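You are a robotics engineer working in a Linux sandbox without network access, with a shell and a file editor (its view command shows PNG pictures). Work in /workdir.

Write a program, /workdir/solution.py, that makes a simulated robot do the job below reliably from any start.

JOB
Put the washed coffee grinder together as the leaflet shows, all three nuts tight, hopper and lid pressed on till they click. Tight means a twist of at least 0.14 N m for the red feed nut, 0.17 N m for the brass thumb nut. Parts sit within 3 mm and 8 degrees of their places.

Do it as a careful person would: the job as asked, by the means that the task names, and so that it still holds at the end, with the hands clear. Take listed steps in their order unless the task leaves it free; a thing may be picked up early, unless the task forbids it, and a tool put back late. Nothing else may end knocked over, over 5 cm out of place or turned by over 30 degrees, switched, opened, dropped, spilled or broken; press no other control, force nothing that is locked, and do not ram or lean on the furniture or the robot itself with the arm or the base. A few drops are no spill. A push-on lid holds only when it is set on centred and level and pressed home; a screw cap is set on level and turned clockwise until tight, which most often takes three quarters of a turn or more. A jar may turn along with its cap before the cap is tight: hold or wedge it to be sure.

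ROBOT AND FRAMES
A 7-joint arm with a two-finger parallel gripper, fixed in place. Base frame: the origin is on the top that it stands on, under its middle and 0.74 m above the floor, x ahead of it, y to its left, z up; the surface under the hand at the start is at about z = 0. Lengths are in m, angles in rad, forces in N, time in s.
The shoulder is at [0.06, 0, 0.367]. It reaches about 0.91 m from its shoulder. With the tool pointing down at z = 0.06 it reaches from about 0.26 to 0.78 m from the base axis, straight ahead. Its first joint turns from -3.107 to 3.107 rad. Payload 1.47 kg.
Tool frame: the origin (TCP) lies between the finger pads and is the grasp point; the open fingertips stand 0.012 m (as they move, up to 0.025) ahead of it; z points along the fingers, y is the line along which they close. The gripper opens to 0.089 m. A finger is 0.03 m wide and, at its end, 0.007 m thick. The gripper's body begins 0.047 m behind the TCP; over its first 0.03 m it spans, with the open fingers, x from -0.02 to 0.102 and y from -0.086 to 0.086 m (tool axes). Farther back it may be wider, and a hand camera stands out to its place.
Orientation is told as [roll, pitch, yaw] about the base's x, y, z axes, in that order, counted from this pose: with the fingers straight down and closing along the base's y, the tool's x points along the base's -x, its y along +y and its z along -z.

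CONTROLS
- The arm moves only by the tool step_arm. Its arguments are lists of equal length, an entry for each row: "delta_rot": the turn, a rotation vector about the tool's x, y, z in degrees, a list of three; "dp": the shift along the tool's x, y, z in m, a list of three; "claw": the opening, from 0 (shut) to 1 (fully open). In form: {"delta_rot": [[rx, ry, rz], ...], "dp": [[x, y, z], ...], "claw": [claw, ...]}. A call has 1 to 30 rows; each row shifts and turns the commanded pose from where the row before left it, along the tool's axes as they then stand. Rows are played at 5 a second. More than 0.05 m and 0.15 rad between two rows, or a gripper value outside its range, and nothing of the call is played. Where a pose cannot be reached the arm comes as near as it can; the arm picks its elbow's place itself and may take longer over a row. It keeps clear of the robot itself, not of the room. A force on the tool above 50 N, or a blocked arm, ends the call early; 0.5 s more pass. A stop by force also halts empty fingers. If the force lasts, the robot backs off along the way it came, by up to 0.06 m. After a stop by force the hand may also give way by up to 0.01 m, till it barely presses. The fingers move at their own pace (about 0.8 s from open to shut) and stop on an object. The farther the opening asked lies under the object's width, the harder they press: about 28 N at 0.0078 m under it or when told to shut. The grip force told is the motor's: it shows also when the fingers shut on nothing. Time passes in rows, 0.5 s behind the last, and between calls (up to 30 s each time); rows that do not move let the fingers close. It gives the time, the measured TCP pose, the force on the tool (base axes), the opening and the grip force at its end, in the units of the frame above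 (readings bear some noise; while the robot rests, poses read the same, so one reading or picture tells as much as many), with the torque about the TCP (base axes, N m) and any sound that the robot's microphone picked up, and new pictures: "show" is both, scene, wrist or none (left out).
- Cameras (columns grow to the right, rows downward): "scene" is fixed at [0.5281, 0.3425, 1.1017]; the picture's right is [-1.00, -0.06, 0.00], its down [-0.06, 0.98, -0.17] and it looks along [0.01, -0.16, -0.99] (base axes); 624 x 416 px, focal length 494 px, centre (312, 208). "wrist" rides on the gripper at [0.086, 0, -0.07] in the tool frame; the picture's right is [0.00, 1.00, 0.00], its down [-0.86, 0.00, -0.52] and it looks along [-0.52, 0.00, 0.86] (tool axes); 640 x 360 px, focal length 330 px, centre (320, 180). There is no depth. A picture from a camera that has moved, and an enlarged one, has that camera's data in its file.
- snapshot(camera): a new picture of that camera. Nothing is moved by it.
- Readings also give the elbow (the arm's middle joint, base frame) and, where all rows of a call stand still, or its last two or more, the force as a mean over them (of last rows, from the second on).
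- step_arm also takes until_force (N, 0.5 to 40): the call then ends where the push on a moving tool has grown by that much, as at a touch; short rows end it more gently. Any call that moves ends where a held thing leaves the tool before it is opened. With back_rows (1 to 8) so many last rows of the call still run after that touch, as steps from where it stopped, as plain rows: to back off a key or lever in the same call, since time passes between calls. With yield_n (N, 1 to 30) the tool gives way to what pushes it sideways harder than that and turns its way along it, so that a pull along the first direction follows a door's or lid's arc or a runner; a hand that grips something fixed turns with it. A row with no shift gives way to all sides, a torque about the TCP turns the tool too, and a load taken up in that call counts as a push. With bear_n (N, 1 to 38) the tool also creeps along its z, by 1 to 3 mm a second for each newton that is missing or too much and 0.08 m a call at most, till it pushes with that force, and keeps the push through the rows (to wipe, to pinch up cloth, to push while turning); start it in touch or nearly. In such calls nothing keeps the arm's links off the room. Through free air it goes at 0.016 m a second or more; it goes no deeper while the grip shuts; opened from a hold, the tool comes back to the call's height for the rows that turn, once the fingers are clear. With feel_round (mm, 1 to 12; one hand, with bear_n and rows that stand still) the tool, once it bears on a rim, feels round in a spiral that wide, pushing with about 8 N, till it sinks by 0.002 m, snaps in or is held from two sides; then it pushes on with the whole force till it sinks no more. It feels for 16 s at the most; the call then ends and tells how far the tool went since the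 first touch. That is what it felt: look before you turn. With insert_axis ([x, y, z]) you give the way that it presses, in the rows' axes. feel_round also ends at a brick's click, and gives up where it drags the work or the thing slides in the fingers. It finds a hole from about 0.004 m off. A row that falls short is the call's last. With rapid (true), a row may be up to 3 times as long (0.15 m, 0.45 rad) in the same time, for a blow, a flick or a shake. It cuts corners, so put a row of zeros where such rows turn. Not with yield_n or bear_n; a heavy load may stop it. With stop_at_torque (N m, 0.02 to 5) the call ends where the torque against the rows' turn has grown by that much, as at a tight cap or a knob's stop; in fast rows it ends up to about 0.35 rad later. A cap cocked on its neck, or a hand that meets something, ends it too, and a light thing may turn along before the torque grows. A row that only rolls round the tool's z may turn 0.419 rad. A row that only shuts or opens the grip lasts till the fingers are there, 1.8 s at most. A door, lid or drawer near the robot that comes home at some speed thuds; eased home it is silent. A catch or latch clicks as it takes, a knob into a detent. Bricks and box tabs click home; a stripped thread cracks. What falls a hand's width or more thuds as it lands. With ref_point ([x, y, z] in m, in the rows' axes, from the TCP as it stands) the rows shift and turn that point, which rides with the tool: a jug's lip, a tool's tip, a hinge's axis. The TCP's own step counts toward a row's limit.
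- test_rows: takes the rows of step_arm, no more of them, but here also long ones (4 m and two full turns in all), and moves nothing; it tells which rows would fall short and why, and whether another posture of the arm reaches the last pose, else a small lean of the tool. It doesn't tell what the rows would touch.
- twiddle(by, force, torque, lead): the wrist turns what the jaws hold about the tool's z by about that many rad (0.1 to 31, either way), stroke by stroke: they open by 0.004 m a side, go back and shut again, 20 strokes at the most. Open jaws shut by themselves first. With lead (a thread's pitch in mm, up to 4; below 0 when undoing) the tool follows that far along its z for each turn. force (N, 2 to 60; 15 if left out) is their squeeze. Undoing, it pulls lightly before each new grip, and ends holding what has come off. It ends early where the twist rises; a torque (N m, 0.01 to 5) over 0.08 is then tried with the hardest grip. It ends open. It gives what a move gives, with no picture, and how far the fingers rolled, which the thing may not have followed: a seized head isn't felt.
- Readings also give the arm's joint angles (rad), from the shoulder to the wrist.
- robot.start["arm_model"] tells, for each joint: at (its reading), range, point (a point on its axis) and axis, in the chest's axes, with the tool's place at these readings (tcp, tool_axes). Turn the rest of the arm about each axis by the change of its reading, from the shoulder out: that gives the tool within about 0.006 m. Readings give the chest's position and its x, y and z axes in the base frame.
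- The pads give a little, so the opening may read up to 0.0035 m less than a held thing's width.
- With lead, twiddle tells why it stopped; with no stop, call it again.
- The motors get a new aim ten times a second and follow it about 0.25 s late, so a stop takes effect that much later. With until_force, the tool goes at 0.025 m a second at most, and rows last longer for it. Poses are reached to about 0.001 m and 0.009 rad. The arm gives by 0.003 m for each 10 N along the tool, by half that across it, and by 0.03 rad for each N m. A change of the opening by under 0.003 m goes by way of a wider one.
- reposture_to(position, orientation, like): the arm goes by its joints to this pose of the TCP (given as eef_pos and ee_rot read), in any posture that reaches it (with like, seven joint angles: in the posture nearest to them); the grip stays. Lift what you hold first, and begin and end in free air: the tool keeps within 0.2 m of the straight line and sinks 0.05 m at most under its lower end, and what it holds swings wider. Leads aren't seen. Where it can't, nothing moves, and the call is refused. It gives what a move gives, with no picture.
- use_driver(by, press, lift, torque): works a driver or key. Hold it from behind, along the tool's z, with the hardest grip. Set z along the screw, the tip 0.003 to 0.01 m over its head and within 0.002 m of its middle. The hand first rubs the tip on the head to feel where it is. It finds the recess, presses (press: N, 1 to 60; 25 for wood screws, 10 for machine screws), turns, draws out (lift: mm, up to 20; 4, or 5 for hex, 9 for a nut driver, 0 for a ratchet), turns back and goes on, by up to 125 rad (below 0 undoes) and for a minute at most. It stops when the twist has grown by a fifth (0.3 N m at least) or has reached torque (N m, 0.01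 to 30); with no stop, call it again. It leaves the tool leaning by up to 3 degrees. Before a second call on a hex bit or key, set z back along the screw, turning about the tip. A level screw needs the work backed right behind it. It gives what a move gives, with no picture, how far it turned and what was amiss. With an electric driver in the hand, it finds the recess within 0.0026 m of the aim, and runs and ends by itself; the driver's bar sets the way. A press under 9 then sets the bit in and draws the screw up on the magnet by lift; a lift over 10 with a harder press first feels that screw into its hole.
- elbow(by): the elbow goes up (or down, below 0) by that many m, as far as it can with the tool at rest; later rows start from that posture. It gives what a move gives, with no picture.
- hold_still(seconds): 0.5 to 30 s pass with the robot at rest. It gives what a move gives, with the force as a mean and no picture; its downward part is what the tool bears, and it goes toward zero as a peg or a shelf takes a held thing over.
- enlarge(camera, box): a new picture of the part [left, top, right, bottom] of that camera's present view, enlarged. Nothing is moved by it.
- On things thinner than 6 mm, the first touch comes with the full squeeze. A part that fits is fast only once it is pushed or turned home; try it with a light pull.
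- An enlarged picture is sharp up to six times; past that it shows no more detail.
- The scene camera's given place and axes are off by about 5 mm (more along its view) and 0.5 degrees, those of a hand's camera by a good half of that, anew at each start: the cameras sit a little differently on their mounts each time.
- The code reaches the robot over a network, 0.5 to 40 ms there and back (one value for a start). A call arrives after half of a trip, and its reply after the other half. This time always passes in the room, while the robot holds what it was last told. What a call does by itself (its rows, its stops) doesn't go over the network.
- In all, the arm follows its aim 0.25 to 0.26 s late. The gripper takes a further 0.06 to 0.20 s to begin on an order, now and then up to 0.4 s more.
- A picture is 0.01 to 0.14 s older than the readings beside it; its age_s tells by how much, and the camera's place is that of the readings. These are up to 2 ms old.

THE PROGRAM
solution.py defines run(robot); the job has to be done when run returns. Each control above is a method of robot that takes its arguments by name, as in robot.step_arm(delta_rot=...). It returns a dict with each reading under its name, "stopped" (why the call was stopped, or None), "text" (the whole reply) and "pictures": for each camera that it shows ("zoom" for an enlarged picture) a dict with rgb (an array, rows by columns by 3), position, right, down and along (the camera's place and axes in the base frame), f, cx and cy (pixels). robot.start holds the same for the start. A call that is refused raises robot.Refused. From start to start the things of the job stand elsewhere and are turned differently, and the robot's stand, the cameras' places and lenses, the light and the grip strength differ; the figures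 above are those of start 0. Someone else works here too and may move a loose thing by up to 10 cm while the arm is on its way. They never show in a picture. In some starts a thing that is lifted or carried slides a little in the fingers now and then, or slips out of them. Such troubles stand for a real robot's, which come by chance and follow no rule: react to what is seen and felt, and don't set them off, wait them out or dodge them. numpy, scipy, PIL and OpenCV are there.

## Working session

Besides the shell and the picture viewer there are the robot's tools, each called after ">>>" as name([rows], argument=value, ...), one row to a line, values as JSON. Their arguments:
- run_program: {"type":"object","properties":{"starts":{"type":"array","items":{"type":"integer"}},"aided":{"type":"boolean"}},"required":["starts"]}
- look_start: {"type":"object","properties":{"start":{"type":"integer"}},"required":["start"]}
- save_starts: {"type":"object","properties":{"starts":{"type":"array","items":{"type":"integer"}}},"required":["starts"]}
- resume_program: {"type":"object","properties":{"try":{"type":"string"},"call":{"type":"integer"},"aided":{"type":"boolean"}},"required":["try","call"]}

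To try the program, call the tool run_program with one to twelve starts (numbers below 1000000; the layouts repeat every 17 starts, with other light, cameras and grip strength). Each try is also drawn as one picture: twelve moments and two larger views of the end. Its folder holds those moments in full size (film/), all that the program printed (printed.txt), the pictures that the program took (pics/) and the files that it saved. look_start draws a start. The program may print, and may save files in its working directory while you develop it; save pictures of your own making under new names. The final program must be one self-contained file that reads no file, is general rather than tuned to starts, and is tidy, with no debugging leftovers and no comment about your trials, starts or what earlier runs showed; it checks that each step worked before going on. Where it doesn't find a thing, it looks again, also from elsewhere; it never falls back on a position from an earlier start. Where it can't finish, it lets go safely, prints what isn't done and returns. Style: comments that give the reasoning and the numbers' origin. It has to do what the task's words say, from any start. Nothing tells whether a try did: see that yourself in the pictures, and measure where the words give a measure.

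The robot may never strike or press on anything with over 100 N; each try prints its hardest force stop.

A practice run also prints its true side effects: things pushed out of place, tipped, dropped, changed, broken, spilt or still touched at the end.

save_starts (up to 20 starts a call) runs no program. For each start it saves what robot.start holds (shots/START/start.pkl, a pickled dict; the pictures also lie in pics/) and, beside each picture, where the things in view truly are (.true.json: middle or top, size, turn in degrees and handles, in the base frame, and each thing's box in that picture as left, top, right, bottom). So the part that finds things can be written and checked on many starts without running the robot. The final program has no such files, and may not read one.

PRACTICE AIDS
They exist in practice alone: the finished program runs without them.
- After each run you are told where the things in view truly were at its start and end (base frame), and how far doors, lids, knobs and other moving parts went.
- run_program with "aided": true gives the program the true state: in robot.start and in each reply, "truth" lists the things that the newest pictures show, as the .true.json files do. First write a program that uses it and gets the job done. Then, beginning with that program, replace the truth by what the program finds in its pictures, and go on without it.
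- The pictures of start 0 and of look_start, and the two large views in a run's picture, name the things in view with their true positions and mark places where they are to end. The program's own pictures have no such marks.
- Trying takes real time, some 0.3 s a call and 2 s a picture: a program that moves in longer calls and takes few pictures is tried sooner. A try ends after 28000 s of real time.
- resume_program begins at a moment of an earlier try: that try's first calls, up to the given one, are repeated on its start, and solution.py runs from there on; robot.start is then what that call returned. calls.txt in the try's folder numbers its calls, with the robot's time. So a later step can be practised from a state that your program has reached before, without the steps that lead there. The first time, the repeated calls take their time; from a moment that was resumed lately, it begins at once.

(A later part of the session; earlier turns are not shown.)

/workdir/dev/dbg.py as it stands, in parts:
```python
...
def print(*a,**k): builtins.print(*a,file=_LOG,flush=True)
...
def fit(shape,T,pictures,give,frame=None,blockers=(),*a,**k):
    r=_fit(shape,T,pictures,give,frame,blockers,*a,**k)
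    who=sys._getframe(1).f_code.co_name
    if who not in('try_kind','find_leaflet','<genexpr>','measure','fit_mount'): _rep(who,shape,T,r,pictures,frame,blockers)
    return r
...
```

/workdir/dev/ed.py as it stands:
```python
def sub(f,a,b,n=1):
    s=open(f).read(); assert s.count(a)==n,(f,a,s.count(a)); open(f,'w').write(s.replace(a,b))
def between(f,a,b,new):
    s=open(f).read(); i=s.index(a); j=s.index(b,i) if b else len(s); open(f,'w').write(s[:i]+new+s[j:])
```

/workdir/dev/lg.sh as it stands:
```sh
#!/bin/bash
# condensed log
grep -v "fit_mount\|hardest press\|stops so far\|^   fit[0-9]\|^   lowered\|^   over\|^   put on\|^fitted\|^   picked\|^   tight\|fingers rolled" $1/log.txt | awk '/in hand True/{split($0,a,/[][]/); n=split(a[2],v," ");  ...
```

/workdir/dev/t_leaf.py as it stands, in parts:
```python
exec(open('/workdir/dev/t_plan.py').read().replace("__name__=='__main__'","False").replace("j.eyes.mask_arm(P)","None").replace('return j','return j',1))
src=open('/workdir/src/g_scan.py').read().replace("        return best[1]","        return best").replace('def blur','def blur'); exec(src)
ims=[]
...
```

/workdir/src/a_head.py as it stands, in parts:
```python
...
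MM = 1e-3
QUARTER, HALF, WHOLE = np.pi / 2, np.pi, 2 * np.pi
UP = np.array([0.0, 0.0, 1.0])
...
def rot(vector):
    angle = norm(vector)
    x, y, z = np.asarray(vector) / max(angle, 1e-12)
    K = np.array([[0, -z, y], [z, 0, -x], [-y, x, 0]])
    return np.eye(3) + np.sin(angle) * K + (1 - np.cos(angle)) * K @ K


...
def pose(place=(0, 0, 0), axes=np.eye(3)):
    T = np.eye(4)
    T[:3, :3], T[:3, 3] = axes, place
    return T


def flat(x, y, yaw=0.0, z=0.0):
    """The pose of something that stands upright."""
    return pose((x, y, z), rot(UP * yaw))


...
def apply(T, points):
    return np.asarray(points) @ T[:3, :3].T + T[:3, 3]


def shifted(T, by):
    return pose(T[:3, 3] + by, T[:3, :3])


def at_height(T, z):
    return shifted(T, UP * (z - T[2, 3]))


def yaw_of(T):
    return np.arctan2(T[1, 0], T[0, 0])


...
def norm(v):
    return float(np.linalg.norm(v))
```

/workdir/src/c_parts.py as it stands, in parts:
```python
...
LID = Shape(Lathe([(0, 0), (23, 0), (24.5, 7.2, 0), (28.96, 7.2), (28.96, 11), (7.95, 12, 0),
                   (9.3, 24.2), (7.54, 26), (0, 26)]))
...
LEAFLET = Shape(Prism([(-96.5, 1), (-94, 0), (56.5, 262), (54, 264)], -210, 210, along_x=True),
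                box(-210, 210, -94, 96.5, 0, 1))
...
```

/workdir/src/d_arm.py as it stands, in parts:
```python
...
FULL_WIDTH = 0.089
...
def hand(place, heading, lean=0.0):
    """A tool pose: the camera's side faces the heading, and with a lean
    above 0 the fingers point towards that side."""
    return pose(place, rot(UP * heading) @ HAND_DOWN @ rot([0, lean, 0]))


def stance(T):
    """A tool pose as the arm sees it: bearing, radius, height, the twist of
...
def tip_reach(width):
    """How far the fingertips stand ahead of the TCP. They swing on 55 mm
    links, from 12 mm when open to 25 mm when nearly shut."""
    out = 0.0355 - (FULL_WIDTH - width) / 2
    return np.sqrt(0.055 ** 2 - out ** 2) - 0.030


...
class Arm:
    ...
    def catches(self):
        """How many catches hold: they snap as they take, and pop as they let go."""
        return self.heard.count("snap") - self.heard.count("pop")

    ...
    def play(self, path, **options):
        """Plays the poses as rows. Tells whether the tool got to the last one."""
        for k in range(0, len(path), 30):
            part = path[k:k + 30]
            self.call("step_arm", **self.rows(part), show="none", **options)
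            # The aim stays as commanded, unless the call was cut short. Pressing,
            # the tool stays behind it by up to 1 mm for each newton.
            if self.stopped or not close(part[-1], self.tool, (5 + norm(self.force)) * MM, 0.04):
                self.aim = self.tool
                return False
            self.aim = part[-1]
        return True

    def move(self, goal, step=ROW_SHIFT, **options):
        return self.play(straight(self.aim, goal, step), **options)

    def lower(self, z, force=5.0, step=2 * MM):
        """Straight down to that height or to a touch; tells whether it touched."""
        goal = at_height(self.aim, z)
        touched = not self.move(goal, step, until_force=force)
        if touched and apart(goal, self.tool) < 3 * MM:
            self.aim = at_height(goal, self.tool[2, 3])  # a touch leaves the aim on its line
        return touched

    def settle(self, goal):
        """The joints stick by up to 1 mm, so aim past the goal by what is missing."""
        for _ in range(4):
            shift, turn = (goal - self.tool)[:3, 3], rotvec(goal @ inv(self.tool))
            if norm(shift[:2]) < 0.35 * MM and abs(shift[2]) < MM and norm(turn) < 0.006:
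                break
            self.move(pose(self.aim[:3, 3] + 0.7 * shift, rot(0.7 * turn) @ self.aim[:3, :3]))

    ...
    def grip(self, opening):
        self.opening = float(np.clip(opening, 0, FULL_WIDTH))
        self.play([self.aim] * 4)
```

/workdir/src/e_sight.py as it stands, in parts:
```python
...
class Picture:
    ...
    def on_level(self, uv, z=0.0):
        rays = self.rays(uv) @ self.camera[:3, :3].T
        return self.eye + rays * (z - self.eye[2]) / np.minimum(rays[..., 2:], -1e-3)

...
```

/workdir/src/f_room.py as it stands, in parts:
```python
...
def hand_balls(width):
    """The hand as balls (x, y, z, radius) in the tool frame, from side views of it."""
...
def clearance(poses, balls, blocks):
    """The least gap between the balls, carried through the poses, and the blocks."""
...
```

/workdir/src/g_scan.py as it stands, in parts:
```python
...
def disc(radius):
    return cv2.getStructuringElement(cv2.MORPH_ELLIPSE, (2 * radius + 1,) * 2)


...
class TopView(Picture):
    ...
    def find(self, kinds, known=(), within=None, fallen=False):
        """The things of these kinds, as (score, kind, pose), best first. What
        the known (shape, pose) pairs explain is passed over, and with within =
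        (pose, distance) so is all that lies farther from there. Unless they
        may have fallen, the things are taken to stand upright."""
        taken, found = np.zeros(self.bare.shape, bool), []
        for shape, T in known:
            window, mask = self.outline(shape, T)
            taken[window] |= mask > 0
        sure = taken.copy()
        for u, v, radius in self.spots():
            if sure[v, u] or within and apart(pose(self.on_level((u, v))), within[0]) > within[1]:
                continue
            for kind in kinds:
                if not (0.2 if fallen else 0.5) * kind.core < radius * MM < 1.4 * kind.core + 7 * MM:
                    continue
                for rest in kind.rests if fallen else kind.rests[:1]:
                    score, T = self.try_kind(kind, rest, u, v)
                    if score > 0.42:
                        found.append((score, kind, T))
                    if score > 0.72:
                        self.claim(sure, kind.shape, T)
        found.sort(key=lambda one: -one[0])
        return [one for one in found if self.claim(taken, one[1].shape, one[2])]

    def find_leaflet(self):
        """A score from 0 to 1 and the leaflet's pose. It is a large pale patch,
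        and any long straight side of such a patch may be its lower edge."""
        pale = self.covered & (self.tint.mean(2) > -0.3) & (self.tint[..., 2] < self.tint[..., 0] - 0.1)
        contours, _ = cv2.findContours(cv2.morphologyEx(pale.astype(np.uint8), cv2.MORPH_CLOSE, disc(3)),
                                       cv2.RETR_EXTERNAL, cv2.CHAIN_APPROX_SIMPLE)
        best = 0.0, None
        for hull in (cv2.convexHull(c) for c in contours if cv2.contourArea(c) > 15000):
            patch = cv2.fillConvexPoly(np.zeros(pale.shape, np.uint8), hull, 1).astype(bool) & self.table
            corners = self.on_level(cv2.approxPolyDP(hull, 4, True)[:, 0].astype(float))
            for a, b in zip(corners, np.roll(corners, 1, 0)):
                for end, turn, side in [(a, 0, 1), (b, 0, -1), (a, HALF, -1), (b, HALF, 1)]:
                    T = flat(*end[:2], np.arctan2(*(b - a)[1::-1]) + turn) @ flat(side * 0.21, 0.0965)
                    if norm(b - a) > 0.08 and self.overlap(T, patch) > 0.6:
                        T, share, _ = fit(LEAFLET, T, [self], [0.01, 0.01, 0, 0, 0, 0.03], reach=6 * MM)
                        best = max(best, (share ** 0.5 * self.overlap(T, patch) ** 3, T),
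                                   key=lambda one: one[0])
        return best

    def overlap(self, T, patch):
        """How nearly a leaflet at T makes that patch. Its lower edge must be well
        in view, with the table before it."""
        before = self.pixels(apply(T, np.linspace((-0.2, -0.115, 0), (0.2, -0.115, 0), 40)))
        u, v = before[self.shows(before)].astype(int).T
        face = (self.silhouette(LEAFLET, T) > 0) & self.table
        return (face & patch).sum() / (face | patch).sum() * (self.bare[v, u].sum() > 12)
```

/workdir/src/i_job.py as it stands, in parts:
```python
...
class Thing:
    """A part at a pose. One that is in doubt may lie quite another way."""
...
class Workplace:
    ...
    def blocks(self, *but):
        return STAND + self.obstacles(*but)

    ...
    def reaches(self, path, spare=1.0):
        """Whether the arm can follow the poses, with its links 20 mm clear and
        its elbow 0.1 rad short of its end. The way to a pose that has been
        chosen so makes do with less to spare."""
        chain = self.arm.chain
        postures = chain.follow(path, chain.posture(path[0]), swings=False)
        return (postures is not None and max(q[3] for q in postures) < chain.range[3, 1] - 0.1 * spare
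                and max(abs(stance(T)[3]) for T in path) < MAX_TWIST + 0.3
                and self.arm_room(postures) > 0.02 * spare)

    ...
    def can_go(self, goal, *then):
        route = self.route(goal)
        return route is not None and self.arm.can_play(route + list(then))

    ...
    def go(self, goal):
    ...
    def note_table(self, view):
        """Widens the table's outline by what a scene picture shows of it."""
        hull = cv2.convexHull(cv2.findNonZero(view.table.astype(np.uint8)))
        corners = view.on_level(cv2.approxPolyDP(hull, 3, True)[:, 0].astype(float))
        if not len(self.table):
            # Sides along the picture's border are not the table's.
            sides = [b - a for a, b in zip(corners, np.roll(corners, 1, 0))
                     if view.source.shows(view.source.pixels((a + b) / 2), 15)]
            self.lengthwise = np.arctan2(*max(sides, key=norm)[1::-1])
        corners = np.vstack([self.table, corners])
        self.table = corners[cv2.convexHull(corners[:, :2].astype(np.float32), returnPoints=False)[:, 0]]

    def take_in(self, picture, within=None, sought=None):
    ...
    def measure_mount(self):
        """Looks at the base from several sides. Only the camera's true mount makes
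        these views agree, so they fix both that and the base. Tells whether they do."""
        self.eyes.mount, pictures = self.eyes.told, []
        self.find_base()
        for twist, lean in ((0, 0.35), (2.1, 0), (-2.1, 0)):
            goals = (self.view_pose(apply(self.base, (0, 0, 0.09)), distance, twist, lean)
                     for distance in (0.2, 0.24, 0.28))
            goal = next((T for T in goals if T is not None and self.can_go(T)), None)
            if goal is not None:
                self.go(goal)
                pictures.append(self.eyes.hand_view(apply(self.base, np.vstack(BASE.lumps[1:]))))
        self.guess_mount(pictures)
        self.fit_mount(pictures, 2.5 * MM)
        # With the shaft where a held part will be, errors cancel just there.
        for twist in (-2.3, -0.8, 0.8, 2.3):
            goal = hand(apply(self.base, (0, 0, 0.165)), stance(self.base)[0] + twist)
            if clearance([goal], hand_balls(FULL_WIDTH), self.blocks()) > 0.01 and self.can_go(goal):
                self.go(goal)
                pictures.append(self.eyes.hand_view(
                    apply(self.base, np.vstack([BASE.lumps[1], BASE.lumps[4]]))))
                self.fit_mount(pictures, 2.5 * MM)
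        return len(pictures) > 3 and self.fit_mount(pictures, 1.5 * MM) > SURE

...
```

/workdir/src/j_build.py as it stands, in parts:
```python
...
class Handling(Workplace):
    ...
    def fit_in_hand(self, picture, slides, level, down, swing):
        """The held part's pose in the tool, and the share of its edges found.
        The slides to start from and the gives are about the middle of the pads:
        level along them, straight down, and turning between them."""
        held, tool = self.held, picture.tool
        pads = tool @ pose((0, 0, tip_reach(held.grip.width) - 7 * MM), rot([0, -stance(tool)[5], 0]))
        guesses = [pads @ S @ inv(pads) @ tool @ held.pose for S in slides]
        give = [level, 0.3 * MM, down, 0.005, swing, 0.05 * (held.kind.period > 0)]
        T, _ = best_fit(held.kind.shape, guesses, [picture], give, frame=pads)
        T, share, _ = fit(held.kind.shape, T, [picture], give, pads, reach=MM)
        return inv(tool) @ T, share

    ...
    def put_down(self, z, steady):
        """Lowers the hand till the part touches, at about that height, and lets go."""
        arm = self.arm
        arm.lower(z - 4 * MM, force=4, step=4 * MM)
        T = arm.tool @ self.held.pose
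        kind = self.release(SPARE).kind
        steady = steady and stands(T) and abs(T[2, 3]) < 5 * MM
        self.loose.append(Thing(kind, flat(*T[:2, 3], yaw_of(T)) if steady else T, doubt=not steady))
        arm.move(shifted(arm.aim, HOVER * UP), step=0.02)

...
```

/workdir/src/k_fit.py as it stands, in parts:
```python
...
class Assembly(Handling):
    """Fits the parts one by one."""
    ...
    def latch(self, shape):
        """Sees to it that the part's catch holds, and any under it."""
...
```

```bash
cd /workdir; cat > /tmp/e2.py <<'EOF'
exec(open('/workdir/dev/ed.py').read())
sub('src/d_arm.py','(5 + norm(self.force))','(6 + norm(self.force))')
sub('src/g_scan.py','''            for kind in kinds:
                if not (0.2 if fallen else 0.5) * kind.core < radius * MM < 1.4 * kind.core + 7 * MM:
                    continue
''','''            for kind in kinds:
                least, most = (0.2 if fallen else 0.5) * kind.core, 1.4 * kind.core + 7 * MM
                if not least < radius * MM < most:
                    continue
''')
between('src/g_scan.py','        pale = self.covered & (self.tint.mean(2)','    def overlap','''        red, _, blue = np.moveaxis(self.tint, 2, 0)
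        pale = self.covered & (self.tint.mean(2) > -0.3) & (blue < red - 0.1)
        pale = cv2.morphologyEx(pale.astype(np.uint8), cv2.MORPH_CLOSE, disc(3))
        contours, _ = cv2.findContours(pale, cv2.RETR_EXTERNAL, cv2.CHAIN_APPROX_SIMPLE)
        best, give = (0.0, None), [0.01, 0.01, 0, 0, 0, 0.03]
        for hull in (cv2.convexHull(c) for c in contours if cv2.contourArea(c) > 15000):
            patch = (cv2.fillConvexPoly(np.zeros_like(pale), hull, 1) > 0) & self.table
            corners = self.on_level(cv2.approxPolyDP(hull, 4, True)[:, 0].astype(float))
            for a, b in zip(corners, np.roll(corners, 1, 0)):
                heading = np.arctan2(*(b - a)[1::-1])
                for end, turn, side in [(a, 0, 1), (b, 0, -1), (a, HALF, -1), (b, HALF, 1)]:
                    T = flat(*end[:2], heading + turn) @ flat(side * 0.21, 0.0965)
                    if norm(b - a) > 0.08 and self.overlap(T, patch) > 0.6:
                        T, share, _ = fit(LEAFLET, T, [self], give, reach=6 * MM)
                        best = max(best, (share ** 0.5 * self.overlap(T, patch) ** 3, T),
                                   key=lambda one: one[0])
        return best

''')
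sub('src/i_job.py','''        return (postures is not None and max(q[3] for q in postures) < chain.range[3, 1] - 0.1 * spare
''','''        return (postures is not None
                and max(q[3] for q in postures) < chain.range[3, 1] - 0.1 * spare
''')
sub('src/i_job.py','''        self.table = corners[cv2.convexHull(corners[:, :2].astype(np.float32), returnPoints=False)[:, 0]]
''','''        outermost = cv2.convexHull(corners[:, :2].astype(np.float32), returnPoints=False)
        self.table = corners[outermost[:, 0]]
''')
sub('src/i_job.py','''            if clearance([goal], hand_balls(FULL_WIDTH), self.blocks()) > 0.01 and self.can_go(goal):
''','''            gap = clearance([goal], hand_balls(FULL_WIDTH), self.blocks())
            if gap > 0.01 and self.can_go(goal):
''')
sub('src/j_build.py','''        pads = tool @ pose((0, 0, tip_reach(held.grip.width) - 7 * MM), rot([0, -stance(tool)[5], 0]))
''','''        upright = rot([0, -stance(tool)[5], 0])
        pads = tool @ pose((0, 0, tip_reach(held.grip.width) - 7 * MM), upright)
''')
sub('src/j_build.py','''        self.loose.append(Thing(kind, flat(*T[:2, 3], yaw_of(T)) if steady else T, doubt=not steady))
''','''        T = flat(*T[:2, 3], yaw_of(T)) if steady else T
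        self.loose.append(Thing(kind, T, doubt=not steady))
''')
EOF
python3 /tmp/e2.py; awk 'length>100{print FILENAME": "FNR": "length}' src/*.py
cat > dev/x_pop.py <<'EOF'
_leave=Assembly.leave
def _truth(j,tag):
    d={t['name']:t for c in ('scene','wrist') for t in j.arm.robot.snapshot(camera=c).get('truth')}
    print('   TRUTH',tag,j.arm.catches(),[round(d[n]['centre'][2]*1e3) for n in ('bean hopper','grinder lid') if n in d])
def _shear(j):
    a=j.arm; a.grip(0); top=hand(apply(j.base,(0,0,.262)),stance(j.base)[0]); j.go(top); a.settle(top)
    a.lower(.23,force=2,step=MM); a.play([shifted(a.aim,-4.5*MM*UP)]*3)
    for k in range(16):
        a.play([shifted(a.aim,j.base[:3,0]*.5*MM)]*3)
        if a.catches()<2: break
    a.move(at_height(a.aim,top[2,3])); print('   SHEAR',k,a.catches())
def _x(j):
    if len(j.fitted)==14:
      try:
        _truth(j,'done')
        for n in range(2):
            _shear(j)
            for k in range(5):
                try: j.latch(LID); break
                except Trouble as t: print('   LATCH',t,j.arm.catches())
            _truth(j,'relatched')
      except Exception as e:
        import traceback; print(traceback.format_exc())
    _leave(j)
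Assembly.leave=_x
EOF
dev/build.sh src/*.py dev/dbg.py dev/x_pop.py
```

```text
2361 solution.py
```

>>> run_program(starts=[14,16,9,15], aided=true)

```text
start 14: the program ran to its end; ended at 1348 s after 754 calls; force stops 0; side effects: none; picture: runs/028_start14/film.png
truly, at the start (base frame, m): grinder base middle [0.396, -0.308, 0.068], turned 33.0 degrees; grounds sweeper middle [0.602, -0.5, 0.01], turned 14.0 degrees; cone burr middle [0.532, -0.128, 0.009], turned -39.0 degrees; spacer sleeve middle [0.577, -0.115, 0.01], turned -137.0 degrees; spacer sleeve middle [0.469, 0.002, 0.01], turned 174.0 degrees; burr carrier middle [0.657, -0.34, 0.017], turned -175.0 degrees; ring burr middle [0.451, -0.445, 0.011], turned -52.0 degrees; throat plate middle [0.566, -0.203, 0.011], turned 44.0 degrees; orange scale ring middle [0.321, -0.129, 0.007], turned 134.0 degrees; grounds chute middle [0.258, -0.231, 0.016], turned 30.0 degrees; red feed nut middle [0.754, -0.4, 0.01], turned 78.0 degrees; brass thumb nut middle [0.337, -0.022, 0.008], turned 77.0 degrees; brass thumb nut middle [0.418, -0.071, 0.008], turned 50.0 degrees; bean hopper middle [0.19, 0.127, 0.034], turned -7.0 degrees; grinder lid middle [0.264, 0.075, 0.013], turned -130.0 degrees
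truly, at the end (base frame, m): grinder base middle [0.396, -0.308, 0.068], turned 33.0 degrees; burr carrier middle [0.395, -0.307, 0.099], turned -146.0 degrees; throat plate middle [0.395, -0.307, 0.127], turned 33.0 degrees; orange scale ring middle [0.395, -0.307, 0.129], turned 122.0 degrees; grounds chute middle [0.431, -0.363, 0.054], turned 33.0 degrees; brass thumb nut middle [0.445, -0.274, 0.13], turned 96.0 degrees; brass thumb nut middle [0.345, -0.34, 0.13], turned 76.0 degrees; bean hopper middle [0.395, -0.307, 0.162], turned -78.0 degrees; grinder lid middle [0.395, -0.307, 0.202], turned 173.0 degrees

start 16: the program ran to its end; ended at 708 s after 500 calls; force stops 0; side effects: pressed on guest wall with the arm or base; picture: runs/028_start16/film.png
truly, at the start (base frame, m): grinder base middle [0.501, 0.122, 0.068], turned -177.0 degrees; grounds sweeper middle [0.618, 0.303, 0.01], turned 11.0 degrees; cone burr middle [0.594, 0.233, 0.009], turned 106.0 degrees; spacer sleeve middle [0.756, 0.265, 0.01], turned 77.0 degrees; spacer sleeve middle [0.613, 0.053, 0.01], turned -118.0 degrees; burr carrier middle [0.716, 0.183, 0.017], turned -168.0 degrees; ring burr middle [0.859, 0.185, 0.011], turned -126.0 degrees; throat plate middle [0.749, 0.081, 0.011], turned -167.0 degrees; orange scale ring middle [0.457, -0.039, 0.007], turned 175.0 degrees; grounds chute middle [0.342, 0.19, 0.016], turned 79.0 degrees; red feed nut middle [0.622, -0.048, 0.01], turned 153.0 degrees; brass thumb nut middle [0.408, 0.227, 0.008], turned 151.0 degrees; brass thumb nut middle [0.387, 0.312, 0.008], turned 44.0 degrees; bean hopper middle [0.34, 0.116, 0.034], turned -157.0 degrees; grinder lid middle [0.198, 0.091, 0.013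], turned -173.0 degrees
truly, at the end (base frame, m): grinder base middle [0.501, 0.123, 0.068], turned -178.0 degrees; grounds sweeper middle [0.501, 0.121, 0.08], turned 2.0 degrees; cone burr middle [0.501, 0.121, 0.099], turned 91.0 degrees; spacer sleeve middle [0.441, 0.12, 0.08], turned 81.0 degrees; spacer sleeve middle [0.561, 0.123, 0.08], turned -87.0 degrees; burr carrier middle [0.716, 0.183, 0.017], turned -168.0 degrees; ring burr middle [0.859, 0.185, 0.011], turned -126.0 degrees; throat plate middle [0.749, 0.081, 0.011], turned -167.0 degrees; orange scale ring middle [0.457, -0.039, 0.007], turned 175.0 degrees; grounds chute middle [0.499, 0.188, 0.054], turned -178.0 degrees; red feed nut middle [0.501, 0.122, 0.117], turned 155.0 degrees; brass thumb nut middle [0.408, 0.227, 0.008], turned 151.0 degrees; brass thumb nut middle [0.387, 0.312, 0.008], turned 44.0 degrees; bean hopper middle [0.34, 0.116, 0.034], turned -157.0 degrees; grinder lid middle [0.198, 0.091, 0.013], turned -173.0 degrees

start 9: the program ran to its end; ended at 1337 s after 744 calls; force stops 0; side effects: none; picture: runs/028_start9/film.png
truly, at the start (base frame, m): grinder base middle [0.361, -0.127, 0.068], turned -71.0 degrees; grounds sweeper middle [0.743, -0.179, 0.01], turned -76.0 degrees; cone burr middle [0.601, -0.38, 0.009], turned 44.0 degrees; spacer sleeve middle [0.574, -0.024, 0.01], turned 91.0 degrees; spacer sleeve middle [0.311, 0.237, 0.01], turned 179.0 degrees; burr carrier middle [0.56, -0.111, 0.017], turned -55.0 degrees; ring burr middle [0.76, -0.33, 0.011], turned -5.0 degrees; throat plate middle [0.491, -0.258, 0.011], turned -122.0 degrees; orange scale ring middle [0.233, 0.11, 0.007], turned 116.0 degrees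; grounds chute middle [0.279, 0.197, 0.016], turned -133.0 degrees; red feed nut middle [0.711, -0.094, 0.01], turned 13.0 degrees; brass thumb nut middle [0.302, 0.31, 0.008], turned 63.0 degrees; brass thumb nut middle [0.408, 0.187, 0.008], turned -72.0 degrees; bean hopper middle [0.452, 0.003, 0.034], turned -127.0 degrees; grinder lid middle [0.372, 0.089, 0.013], turned 110.0 degrees
truly, at the end (base frame, m): grinder base middle [0.361, -0.127, 0.068], turned -71.0 degrees; spacer sleeve middle [0.343, -0.07, 0.08], turned 79.0 degrees; burr carrier middle [0.362, -0.127, 0.099], turned -71.0 degrees; throat plate middle [0.363, -0.127, 0.127], turned -71.0 degrees; orange scale ring middle [0.363, -0.126, 0.129], turned 60.0 degrees; grounds chute middle [0.299, -0.148, 0.054], turned -71.0 degrees; brass thumb nut middle [0.382, -0.183, 0.13], turned -74.0 degrees; brass thumb nut middle [0.343, -0.07, 0.13], turned 165.0 degrees; bean hopper middle [0.363, -0.127, 0.162], turned -153.0 degrees; grinder lid middle [0.363, -0.127, 0.202], turned 73.0 degrees

start 15: the program ran to its end; ended at 1479 s after 848 calls; force stops 0; side effects: none; picture: runs/028_start15/film.png
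truly, at the start (base frame, m): grinder base middle [0.452, -0.236, 0.068], turned 33.0 degrees; grounds sweeper middle [0.361, -0.036, 0.01], turned -34.0 degrees; cone burr middle [0.663, -0.444, 0.009], turned 66.0 degrees; spacer sleeve middle [0.26, -0.292, 0.01], turned -167.0 degrees; spacer sleeve middle [0.471, -0.089, 0.01], turned 166.0 degrees; burr carrier middle [0.644, -0.265, 0.017], turned 23.0 degrees; ring burr middle [0.629, -0.521, 0.011], turned 164.0 degrees; throat plate middle [0.55, -0.43, 0.011], turned 54.0 degrees; orange scale ring middle [0.32, -0.141, 0.007], turned 7.0 degrees; grounds chute middle [0.429, 0.014, 0.016], turned -49.0 degrees; red feed nut middle [0.556, -0.15, 0.01], turned 158.0 degrees; brass thumb nut middle [0.263, -0.051, 0.008], turned -32.0 degrees; brass thumb nut middle [0.334, 0.111, 0.008], turned -8.0 degrees; bean hopper middle [0.5, -0.009, 0.034], turned -39.0 degrees; grinder lid middle [0.212, 0.004, 0.013], turned -173.0 degrees
truly, at the end (base frame, m): grinder base middle [0.452, -0.236, 0.068], turned 33.0 degrees; burr carrier middle [0.451, -0.235, 0.099], turned 33.0 degrees; throat plate middle [0.451, -0.235, 0.127], turned 33.0 degrees; orange scale ring middle [0.452, -0.235, 0.129], turned 10.0 degrees; grounds chute middle [0.488, -0.291, 0.054], turned 33.0 degrees; brass thumb nut middle [0.501, -0.202, 0.13], turned -29.0 degrees; brass thumb nut middle [0.401, -0.267, 0.13], turned -8.0 degrees; bean hopper middle [0.451, -0.235, 0.162], turned -66.0 degrees; grinder lid middle [0.451, -0.235, 0.202], turned 160.0 degrees
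```

```bash
cd /workdir; dev/lg.sh runs/028_start16 200 | grep -v "spiral" | head -90; cat runs/028_start16/printed.txt | tail -5
```

```text
   survey t4 wall 15 #10 p [202.9 274.8 370.3] err [0. 0. 0.] w 88.7 F [-0.4 -0.6 -0.9] tw 0.0 lean 0.0 q7 -0.0
   base [496.8 121.2   0. ] r[  -0.      0.   -176.76] parts 14
   swung to 0.25: 0.23 room 206 err [-0.4  -0.4   0.03]
   calibrated t58 wall 53 #45 p [502.1 120.8 165.4] err [0.77 0.74 0.4 ] w 88.7 F [ 0.4 -0.5  0. ] tw 2.3 lean 0.0 q7 -2.2
   base [501.35 120.08  -0.  ] r[  -0.     -0.   -176.88] mount [ 2.67 -3.61 -2.33] r[-0.43 -0.46  0.19] [-4.55  1.12  0.  ]
   wall [(179.8, 0.33)] leaflet 0.85 [ 754.95 -223.24   -0.  ] r[  -0.     -0.   -179.86]
   swung to -0.75: -0.69 room 184 err [ 0.07 -0.36  0.2 ]
   swung to 0.50: -1.57 room 47 err [ 0.28  0.23 -0.  ]
   swung to 0.00: -1.38 room 119 err [-0.17  0.17  0.12]
   swung to 0.00: -1.49 room 54 err [ 1.19 -1.    0.1 ]
   swung to 0.00: -1.40 room 101 err [-0.5   0.21  0.56]
   swung to 0.00: -1.45 room 55 err [0.59 0.26 0.  ]
   ARM ROOM 21 #150 [ 2.04 -1.65 -1.51  1.74 -1.64  1.65  0.64]
   ARM ROOM 15 #165 [ 2.04 -1.59 -1.55  1.74 -1.59  1.59  0.65]
   swung to 0.00: -1.45 room 30 err [-0.08 -0.09 -0.17]
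   swung to 0.00: -1.49 room 45 err [-0.3   0.    0.14]
   swung to 0.00: -1.39 room 77 err [-0.28 -0.13  0.  ]
   swung to 0.00: -1.40 room 85 err [ 0.1   1.27 -0.4 ]
   swung to 0.00: -1.38 room 125 err [-0.69  0.44  0.28]
   ARM ROOM 6 #252 [ 1.8  -1.7  -1.39  2.6  -1.71  1.59  0.92]
spacer sleeve: it is not to be seen on its seat
   recover t523 wall 465 #319 p [442.  121.8 161.2] err [0.  0.  0.1] w 23.4 F [ 0.6 -0.4  0. ] tw 0.0 lean 0.3 q7 0.9
   swung to 0.00: -1.50 room 5 err [0.  0.  0.1]
spacer sleeve: the hand did not get there: stopped in row 2: the arm was blocked (upper arm on something outside); the commanded pose is now the measured one
   recover t527 wall 468 #321 p [441.2 123.3 169.9] err [0. 0. 0.] w 23.4 F [-0.7 -0.1 -0.2] tw 0.0 lean 0.3 q7 0.9
   swung to 0.00: -1.48 room 6 err [0. 0. 0.]
   swung to 0.00: -1.00 room 186 err [-0.32  0.77  0.02]
   swung to 0.25: -0.90 room 151 err [ 0.   -0.21 -0.38]
   swung to 0.00: -1.00 room 63 err [-0.31 -0.27 -0.18]
spacer sleeve: the hand did not get there: stopped in row 7: the arm was blocked (upper arm on something outside); the commanded pose is now the measured one
   recover t558 wall 509 #361 p [520.2 -52.1 368.5] err [0. 0. 0.] w 23.4 F [-0.1  0.1  0.3] tw -0.0 lean 0.3 q7 0.9
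   swung to -0.25: -0.85 room 9 err [0. 0. 0.]
   swung to 0.00: -1.13 room 181 err [-0.02  0.43  0.22]
   swung to 0.25: -0.97 room 133 err [ 0.1  0.  -0.1]
   swung to 0.00: -0.96 room 65 err [-0.2  0.  -0.1]
spacer sleeve: the hand did not get there: stopped in row 7: the arm was blocked (upper arm on something outside); the commanded pose is now the measured one
   recover t590 wall 546 #403 p [519.6 -51.1 360.7] err [0. 0. 0.] w 23.4 F [-0.3  0.5 -0.3] tw 0.0 lean 0.3 q7 0.9
   swung to -0.25: -0.86 room 9 err [0. 0. 0.]
   swung to 0.00: -1.13 room 181 err [ 0.01  0.13 -0.08]
   swung to 0.25: -0.98 room 135 err [-0.18  0.13 -0.38]
   swung to 0.00: -0.96 room 65 err [ 0.14 -0.27 -0.18]
spacer sleeve: the hand did not get there: stopped in row 7: the arm was blocked (upper arm on something outside); the commanded pose is now the measured one
   recover t622 wall 584 #445 p [519.4 -46.9 359.6] err [0. 0. 0.] w 23.4 F [ 0.5  0.3 -0.9] tw 0.0 lean 0.3 q7 0.9
   swung to -0.25: -0.81 room 16 err [0. 0. 0.]
   swung to 0.00: -1.12 room 182 err [ 0.21 -0.17 -0.08]
   swung to 0.25: -0.94 room 146 err [-0.48 -0.67 -0.48]
   swung to 0.00: -1.09 room 49 err [0.1 0.3 0.2]
spacer sleeve: the hand did not get there: stopped in row 7: the arm was blocked (upper arm on something outside); the commanded pose is now the measured one
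   recover t652 wall 621 #485 p [564.1 -38.4 357.6] err [0. 0. 0.] w 23.4 F [ 0.9  1.1 -0.3] tw 0.0 lean 0.3 q7 0.8
   ARM ROOM -2 #487 [ 1.85 -1.5  -1.04  2.05 -1.49  1.79  0.84]
   swung to -0.25: -1.04 room -2 err [ 0.2 -0.2  0.3]
   swung to -0.25: -0.98 room 188 err [-0.49  0.43  0.42]
   swung to 0.75: -1.59 room 67 err [-0.1  0.1  0.4]
spacer sleeve: the hand cannot get at it
   recover t674 wall 650 #499 p [491.8 210.2 120.3] err [0.29 0.63 0.92] w 23.4 F [-0.1 -0.3  0.9] tw -1.5 lean 0.3 q7 2.5
spacer sleeve: the hand cannot get at it
   recover t674 wall 664 #499 p [491.8 210.2 120.3] err [0.29 0.63 0.92] w 23.4 F [-0.1 -0.3  0.9] tw -1.5 lean 0.3 q7 2.5
spacer sleeve: the hand cannot get at it
   recover t674 wall 677 #499 p [491.8 210.2 120.3] err [0.29 0.63 0.92] w 23.4 F [-0.1 -0.3  0.9] tw -1.5 lean 0.3 q7 2.5
spacer sleeve: the hand cannot get at it
stopped: the spacer sleeve would not go on
   swung to 0.25: -1.64 room 128 err [0.29 0.63 0.92]
not done: spacer sleeve, burr carrier, ring burr, throat plate, brass thumb nut, brass thumb nut, orange scale ring, bean hopper, grinder lid
```

View /workdir/runs/028_start16/film.png

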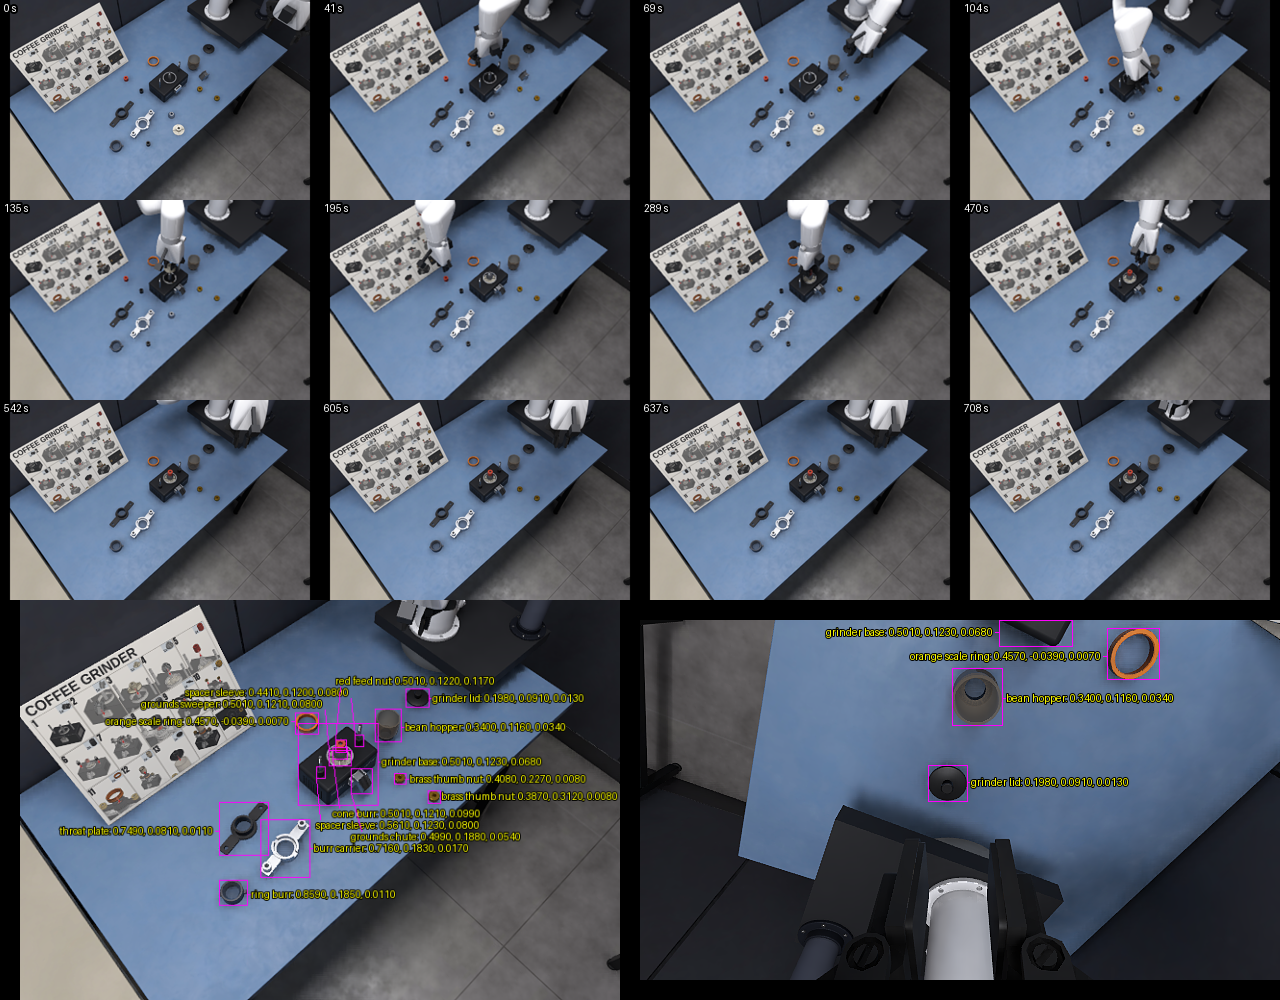

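```bash
cd /workdir; grep -v "fit_mount\|hardest press\|stops so far" runs/028_start16/log.txt | sed -n 1,32p | cut -c1-190; cat dev/t_plan.py; cat dev/common.py; grep -n "reposture" runs/028_start16/calls.txt | head -30 | tr '\n' ';'
```

```text
   survey t4 wall 15 #10 p [202.9 274.8 370.3] err [0. 0. 0.] w 88.7 F [-0.4 -0.6 -0.9] tw 0.0 lean 0.0 q7 -0.0
   base [496.8 121.2   0. ] r[  -0.      0.   -176.76] parts 14
   fit1 fit_base share 0.87 delta [-0.  0. -0.] r[-0. -0.  0.] 
   fit2 fit_base share 0.64 delta [-0.06 -2.37 -0.  ] r[ 0.   -0.    0.19] 
   swung to 0.25: 0.23 room 206 err [-0.4  -0.4   0.03]
   fit3 guess_mount share 0.91 delta [10.73 13.23 -2.15] r[-0.   -0.    0.05] 
   fit4 guess_mount share 0.89 delta [14.68 10.39 -0.78] r[ 0.   -0.   -0.09] 
   fit5 guess_mount share 0.91 delta [15.01 15.72 -1.51] r[-0.    0.   -0.04] 
   calibrated t58 wall 53 #45 p [502.1 120.8 165.4] err [0.77 0.74 0.4 ] w 88.7 F [ 0.4 -0.5  0. ] tw 2.3 lean 0.0 q7 -2.2
   base [501.35 120.08  -0.  ] r[  -0.     -0.   -176.88] mount [ 2.67 -3.61 -2.33] r[-0.43 -0.46  0.19] [-4.55  1.12  0.  ]
   wall [(179.8, 0.33)] leaflet 0.85 [ 754.95 -223.24   -0.  ] r[  -0.     -0.   -179.86]
   swung to -0.75: -0.69 room 184 err [ 0.07 -0.36  0.2 ]
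   fit6 measure share 0.56 delta [0.37 0.52 0.  ] r[-0.    0.    1.79] 
   fit7 measure share 0.98 delta [ 9.62 12.56  0.  ] r[-0.    0.    0.63] 
   fit8 measure share 0.98 delta [ 0.31 -0.03  0.  ] r[ 0.   -0.    0.17] 
   fit9 fit_in_hand share 0.90 delta [0.08 0.01 0.01] r[0.03 0.01 0.04] 
   picked grounds chute t88 wall 74 #66 p [306.1 197.4 139.2] err [ 1.5  -0.14 -1.47] w 28.0 F [ 0.9 -0.4 -0.6] tw -0.9 lean 0.4 q7 1.9
   fit10 fit_base share 0.57 delta [-0.47 -0.53 -0.  ] r[-0.    0.   -0.28] 
   fit11 fit_in_hand share 0.91 delta [-0.07 -0.01  0.04] r[-0.02  0.07 -0.01] 
   in hand True moved [-0.32 -0.01 -0.04] r[ 0.08  0.09 -0.28]
   over t98 [ -0.17 -66.02  58.39] r[-0.1   0.04 -0.04] F [-0.6  0.   0. ]
   lowered t101 [ -0.08 -66.23  37.99] r[-0.1   0.04 -0.04] F [-0.1 -0.1 -0.7]
   fit12 see_on_seat share 0.90 delta [ 0.24  0.26 -0.34] r[-0.25 -0.39  0.17] 
   put on t105 wall 88 #79 p [497.7 188.4 119.2] err [-0.52  1.33 -0.5 ] w 33.3 F [ 0.7 -0.3 -0.4] tw 1.2 lean 0.4 q7 -1.3
fitted: grounds chute
   swung to 0.50: -1.57 room 47 err [ 0.28  0.23 -0.  ]
   fit13 measure share 0.95 delta [-0.07  0.01 -0.  ] r[-0.    0.   -0.11] 
   fit14 measure share 0.93 delta [-0.  0. -0.] r[-0.    0.   -0.02] 
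   fit15 fit_in_hand share 0.85 delta [-0.02  0.01  0.05] r[ 0.08 -0.13  0.01] 
   picked grounds sweeper t129 wall 103 #98 p [618.4 303.7 128.9] err [0.23 1.67 1.92] w 20.9 F [-0.4  0.5 -0.3] tw -0.0 lean -0.0 q7 0.6
   swung to 0.00: -1.38 room 119 err [-0.17  0.17  0.12]
   fit16 fit_base share 0.79 delta [ 0.03 -0.05 -0.  ] r[-0.   -0.    0.06] 
import sys; exec(open('/workdir/dev/common.py').read())
for f in ('f_room','h_eyes','i_job','j_build'): exec(open(f'/workdir/src/{f}.py').read())
class R: pass
def world(s):
    r=R(); r.start=pickle.load(open(f'/workdir/shots/{s}/start.pkl','rb')); j=Handling(r)
    tr=truth(s)
    for t in json.load(open(f'/workdir/shots/{s}/pics/000_wrist.true.json'))['things']:
        if not any(n==t['name'] and np.hypot(x-t['centre'][0],y-t['centre'][1])<.03 for n,x,y,_ in tr): tr.append((t['name'],t['centre'][0],t['centre'][1],t['yaw']))
    for n,x,y,yaw in tr:
        T=flat(x,y,np.radians(yaw))
        if n=='leaflet': j.leaflet=T
        elif n=='grinder base': j.base=T@flat(0,.0015)
        else: j.loose.append(Thing([k for k in STEPS if k.name==n][0],T))
    P=mosaic(s)[0] if s in STARTS else Picture.of(r.start['pictures']['scene'])
    V=TopView(P); j.note_table(V); j.V=V
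    if j.leaflet is None: j.leaflet=V.find_leaflet()[1] if s!=12 else flat(.319,-.532,2.304)
    return j
if __name__=='__main__':
  for s in map(int,sys.argv[1:]):
    j=world(s); out=[]; t0=time.time(); n=len(j.loose)
    for kind in STEPS:
        for seat in kind.seats:
            ts=[t for t in j.loose if t.kind is kind]
            if ts:
                t=ts[0]; rr=stance(t.pose@pose(axes=HAND_DOWN))[1]
                r=next(j.grasps(t,seat),None)
                if r is None: out.append('FAIL '+kind.name+'(r%.2f)'%rr)
                elif r[2]>=0 or stance(r[0])[5]**2>1e-4: out.append('%s%s(r%.2f lean %.1f tw %.1f)'%('RELAY '*(r[2]>=0),kind.name.split()[-1],rr,stance(r[0])[5],stance(r[0])[3]))
                j.loose.remove(t)
            j.fitted.append(Thing(kind,seat))
    print(s,[(round(np.degrees(yaw_of(b.frame)),1),round(b.distance(np.zeros((1,3)))[0],3)) for b in j.walls()],'%.0fs'%(time.time()-t0),', '.join(out),flush=True)
import sys,pickle,json,glob,time,os
for f in ('a_head','b_shapes','c_parts','d_arm','e_sight','g_scan'): exec(open(f'/workdir/src/{f}.py').read())
from PIL import Image
np.set_printoptions(precision=3,suppress=True,linewidth=200,legacy="1.25")
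def mosaic(s):
    L=pickle.load(open(f'/workdir/runs/008_start{s}/log.pkl','rb'))
    whole=pickle.load(open(f'/workdir/shots/{s}/start.pkl','rb'))['pictures']['scene']
    m=[p['rgb'].astype('f4') for p in L['mosaic']]
    for k in range(9):
        j,i=divmod(k,3); ref=cv2.resize(whole['rgb'],(1872,1248))[416*j:416*j+416,624*i:624*i+624]
        m[k]=m[k]*np.median((ref+1.)/(m[k]+1))
    rgb=np.clip(np.vstack([np.hstack(m[i:i+3]) for i in (0,3,6)]),0,255).astype('u1')
    P=Picture.of(whole); return Picture(rgb,P.camera,P.f*3,(P.centre+.5)*3-.5),[Picture.of(w[2]) for w in L['wrist']]
def truth(s):
    T=json.load(open(f'/workdir/shots/{s}/pics/000_scene.true.json'))['things']
    ex={1:[('grounds chute',.209,.013,16),('brass thumb nut',.3,.02,147),('leaflet',.392,-.691,134)],7:[('spacer sleeve',.235,.06,4)],10:[('leaflet',.352,-.614,138)],11:[('leaflet',.455,-.656,136)],13:[('leaflet',.469,-.637,141)]}
    return [(t['name'],t['centre'][0],t['centre'][1],t['yaw']) for t in T]+ex.get(s,[])
def tile(ims,cols,out='/tmp/a.png',size=None):
    H=max(i.shape[0] for i in ims);W=max(i.shape[1] for i in ims)
    ims=[np.pad(i,((0,H-i.shape[0]),(0,W-i.shape[1]),(0,0))) for i in ims]
    while len(ims)%cols: ims.append(ims[0]*0)
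    im=np.vstack([np.hstack(ims[i:i+cols]) for i in range(0,len(ims),cols)])
    if size: k=size/im.shape[1]; im=cv2.resize(im,None,fx=k,fy=k,interpolation=cv2.INTER_AREA)
    Image.fromarray(im).save(out)
def draw(pic,things,scale=1,gamma=0.75):
    im=cv2.resize(pic.rgb,None,fx=scale,fy=scale,interpolation=cv2.INTER_CUBIC); im=(255*(im/255.)**gamma).astype('u1')
    for shape,T,*bl in things:
        _,uv,_=pic.trace(T,unblocked_edges(shape,T,pic.eye,bl[0] if bl else []))
        for u in (uv+.5)*scale-.5: cv2.circle(im,(int(u[0]*16),int(u[1]*16)),12,(0,255,0),-1,cv2.LINE_AA,4)
    return im
STARTS=(1,2,3,4,7,8,10,11,12,13,14,16)
def shot(path):
    d=json.load(open(path+'.json')); d['rgb']=np.array(Image.open(path+'.png').convert('RGB')); return Picture.of(d)
2:2 3.7 s reposture_to;24:24 25.5 s reposture_to;25:25 26.5 s reposture_to;47:47 60.0 s reposture_to;48:48 61.0 s reposture_to;49:49 62.0 s reposture_to;50:50 63.0 s reposture_to;81:81 107.5 s reposture_to;82:82 109.0 s reposture_to;99:99 130.6 s reposture_to;131:131 169.5 s reposture_to;166:166 208.6 s reposture_to;197:197 384.3 s reposture_to;213:213 402.9 s reposture_to;251:251 445.7 s reposture_to;335:335 537.1 s reposture_to;360:360 555.0 s reposture_to;375:375 568.0 s reposture_to;388:388 576.8 s reposture_to;401:401 586.1 s reposture_to;402:402 586.9 s reposture_to;417:417 599.7 s reposture_to;430:430 608.6 s reposture_to;443:443 618.1 s reposture_to;444:444 618.9 s reposture_to;459:459 631.8 s reposture_to;484:484 649.6 s reposture_to;487:487 654.7 s reposture_to;492:492 661.2 s reposture_to;
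```

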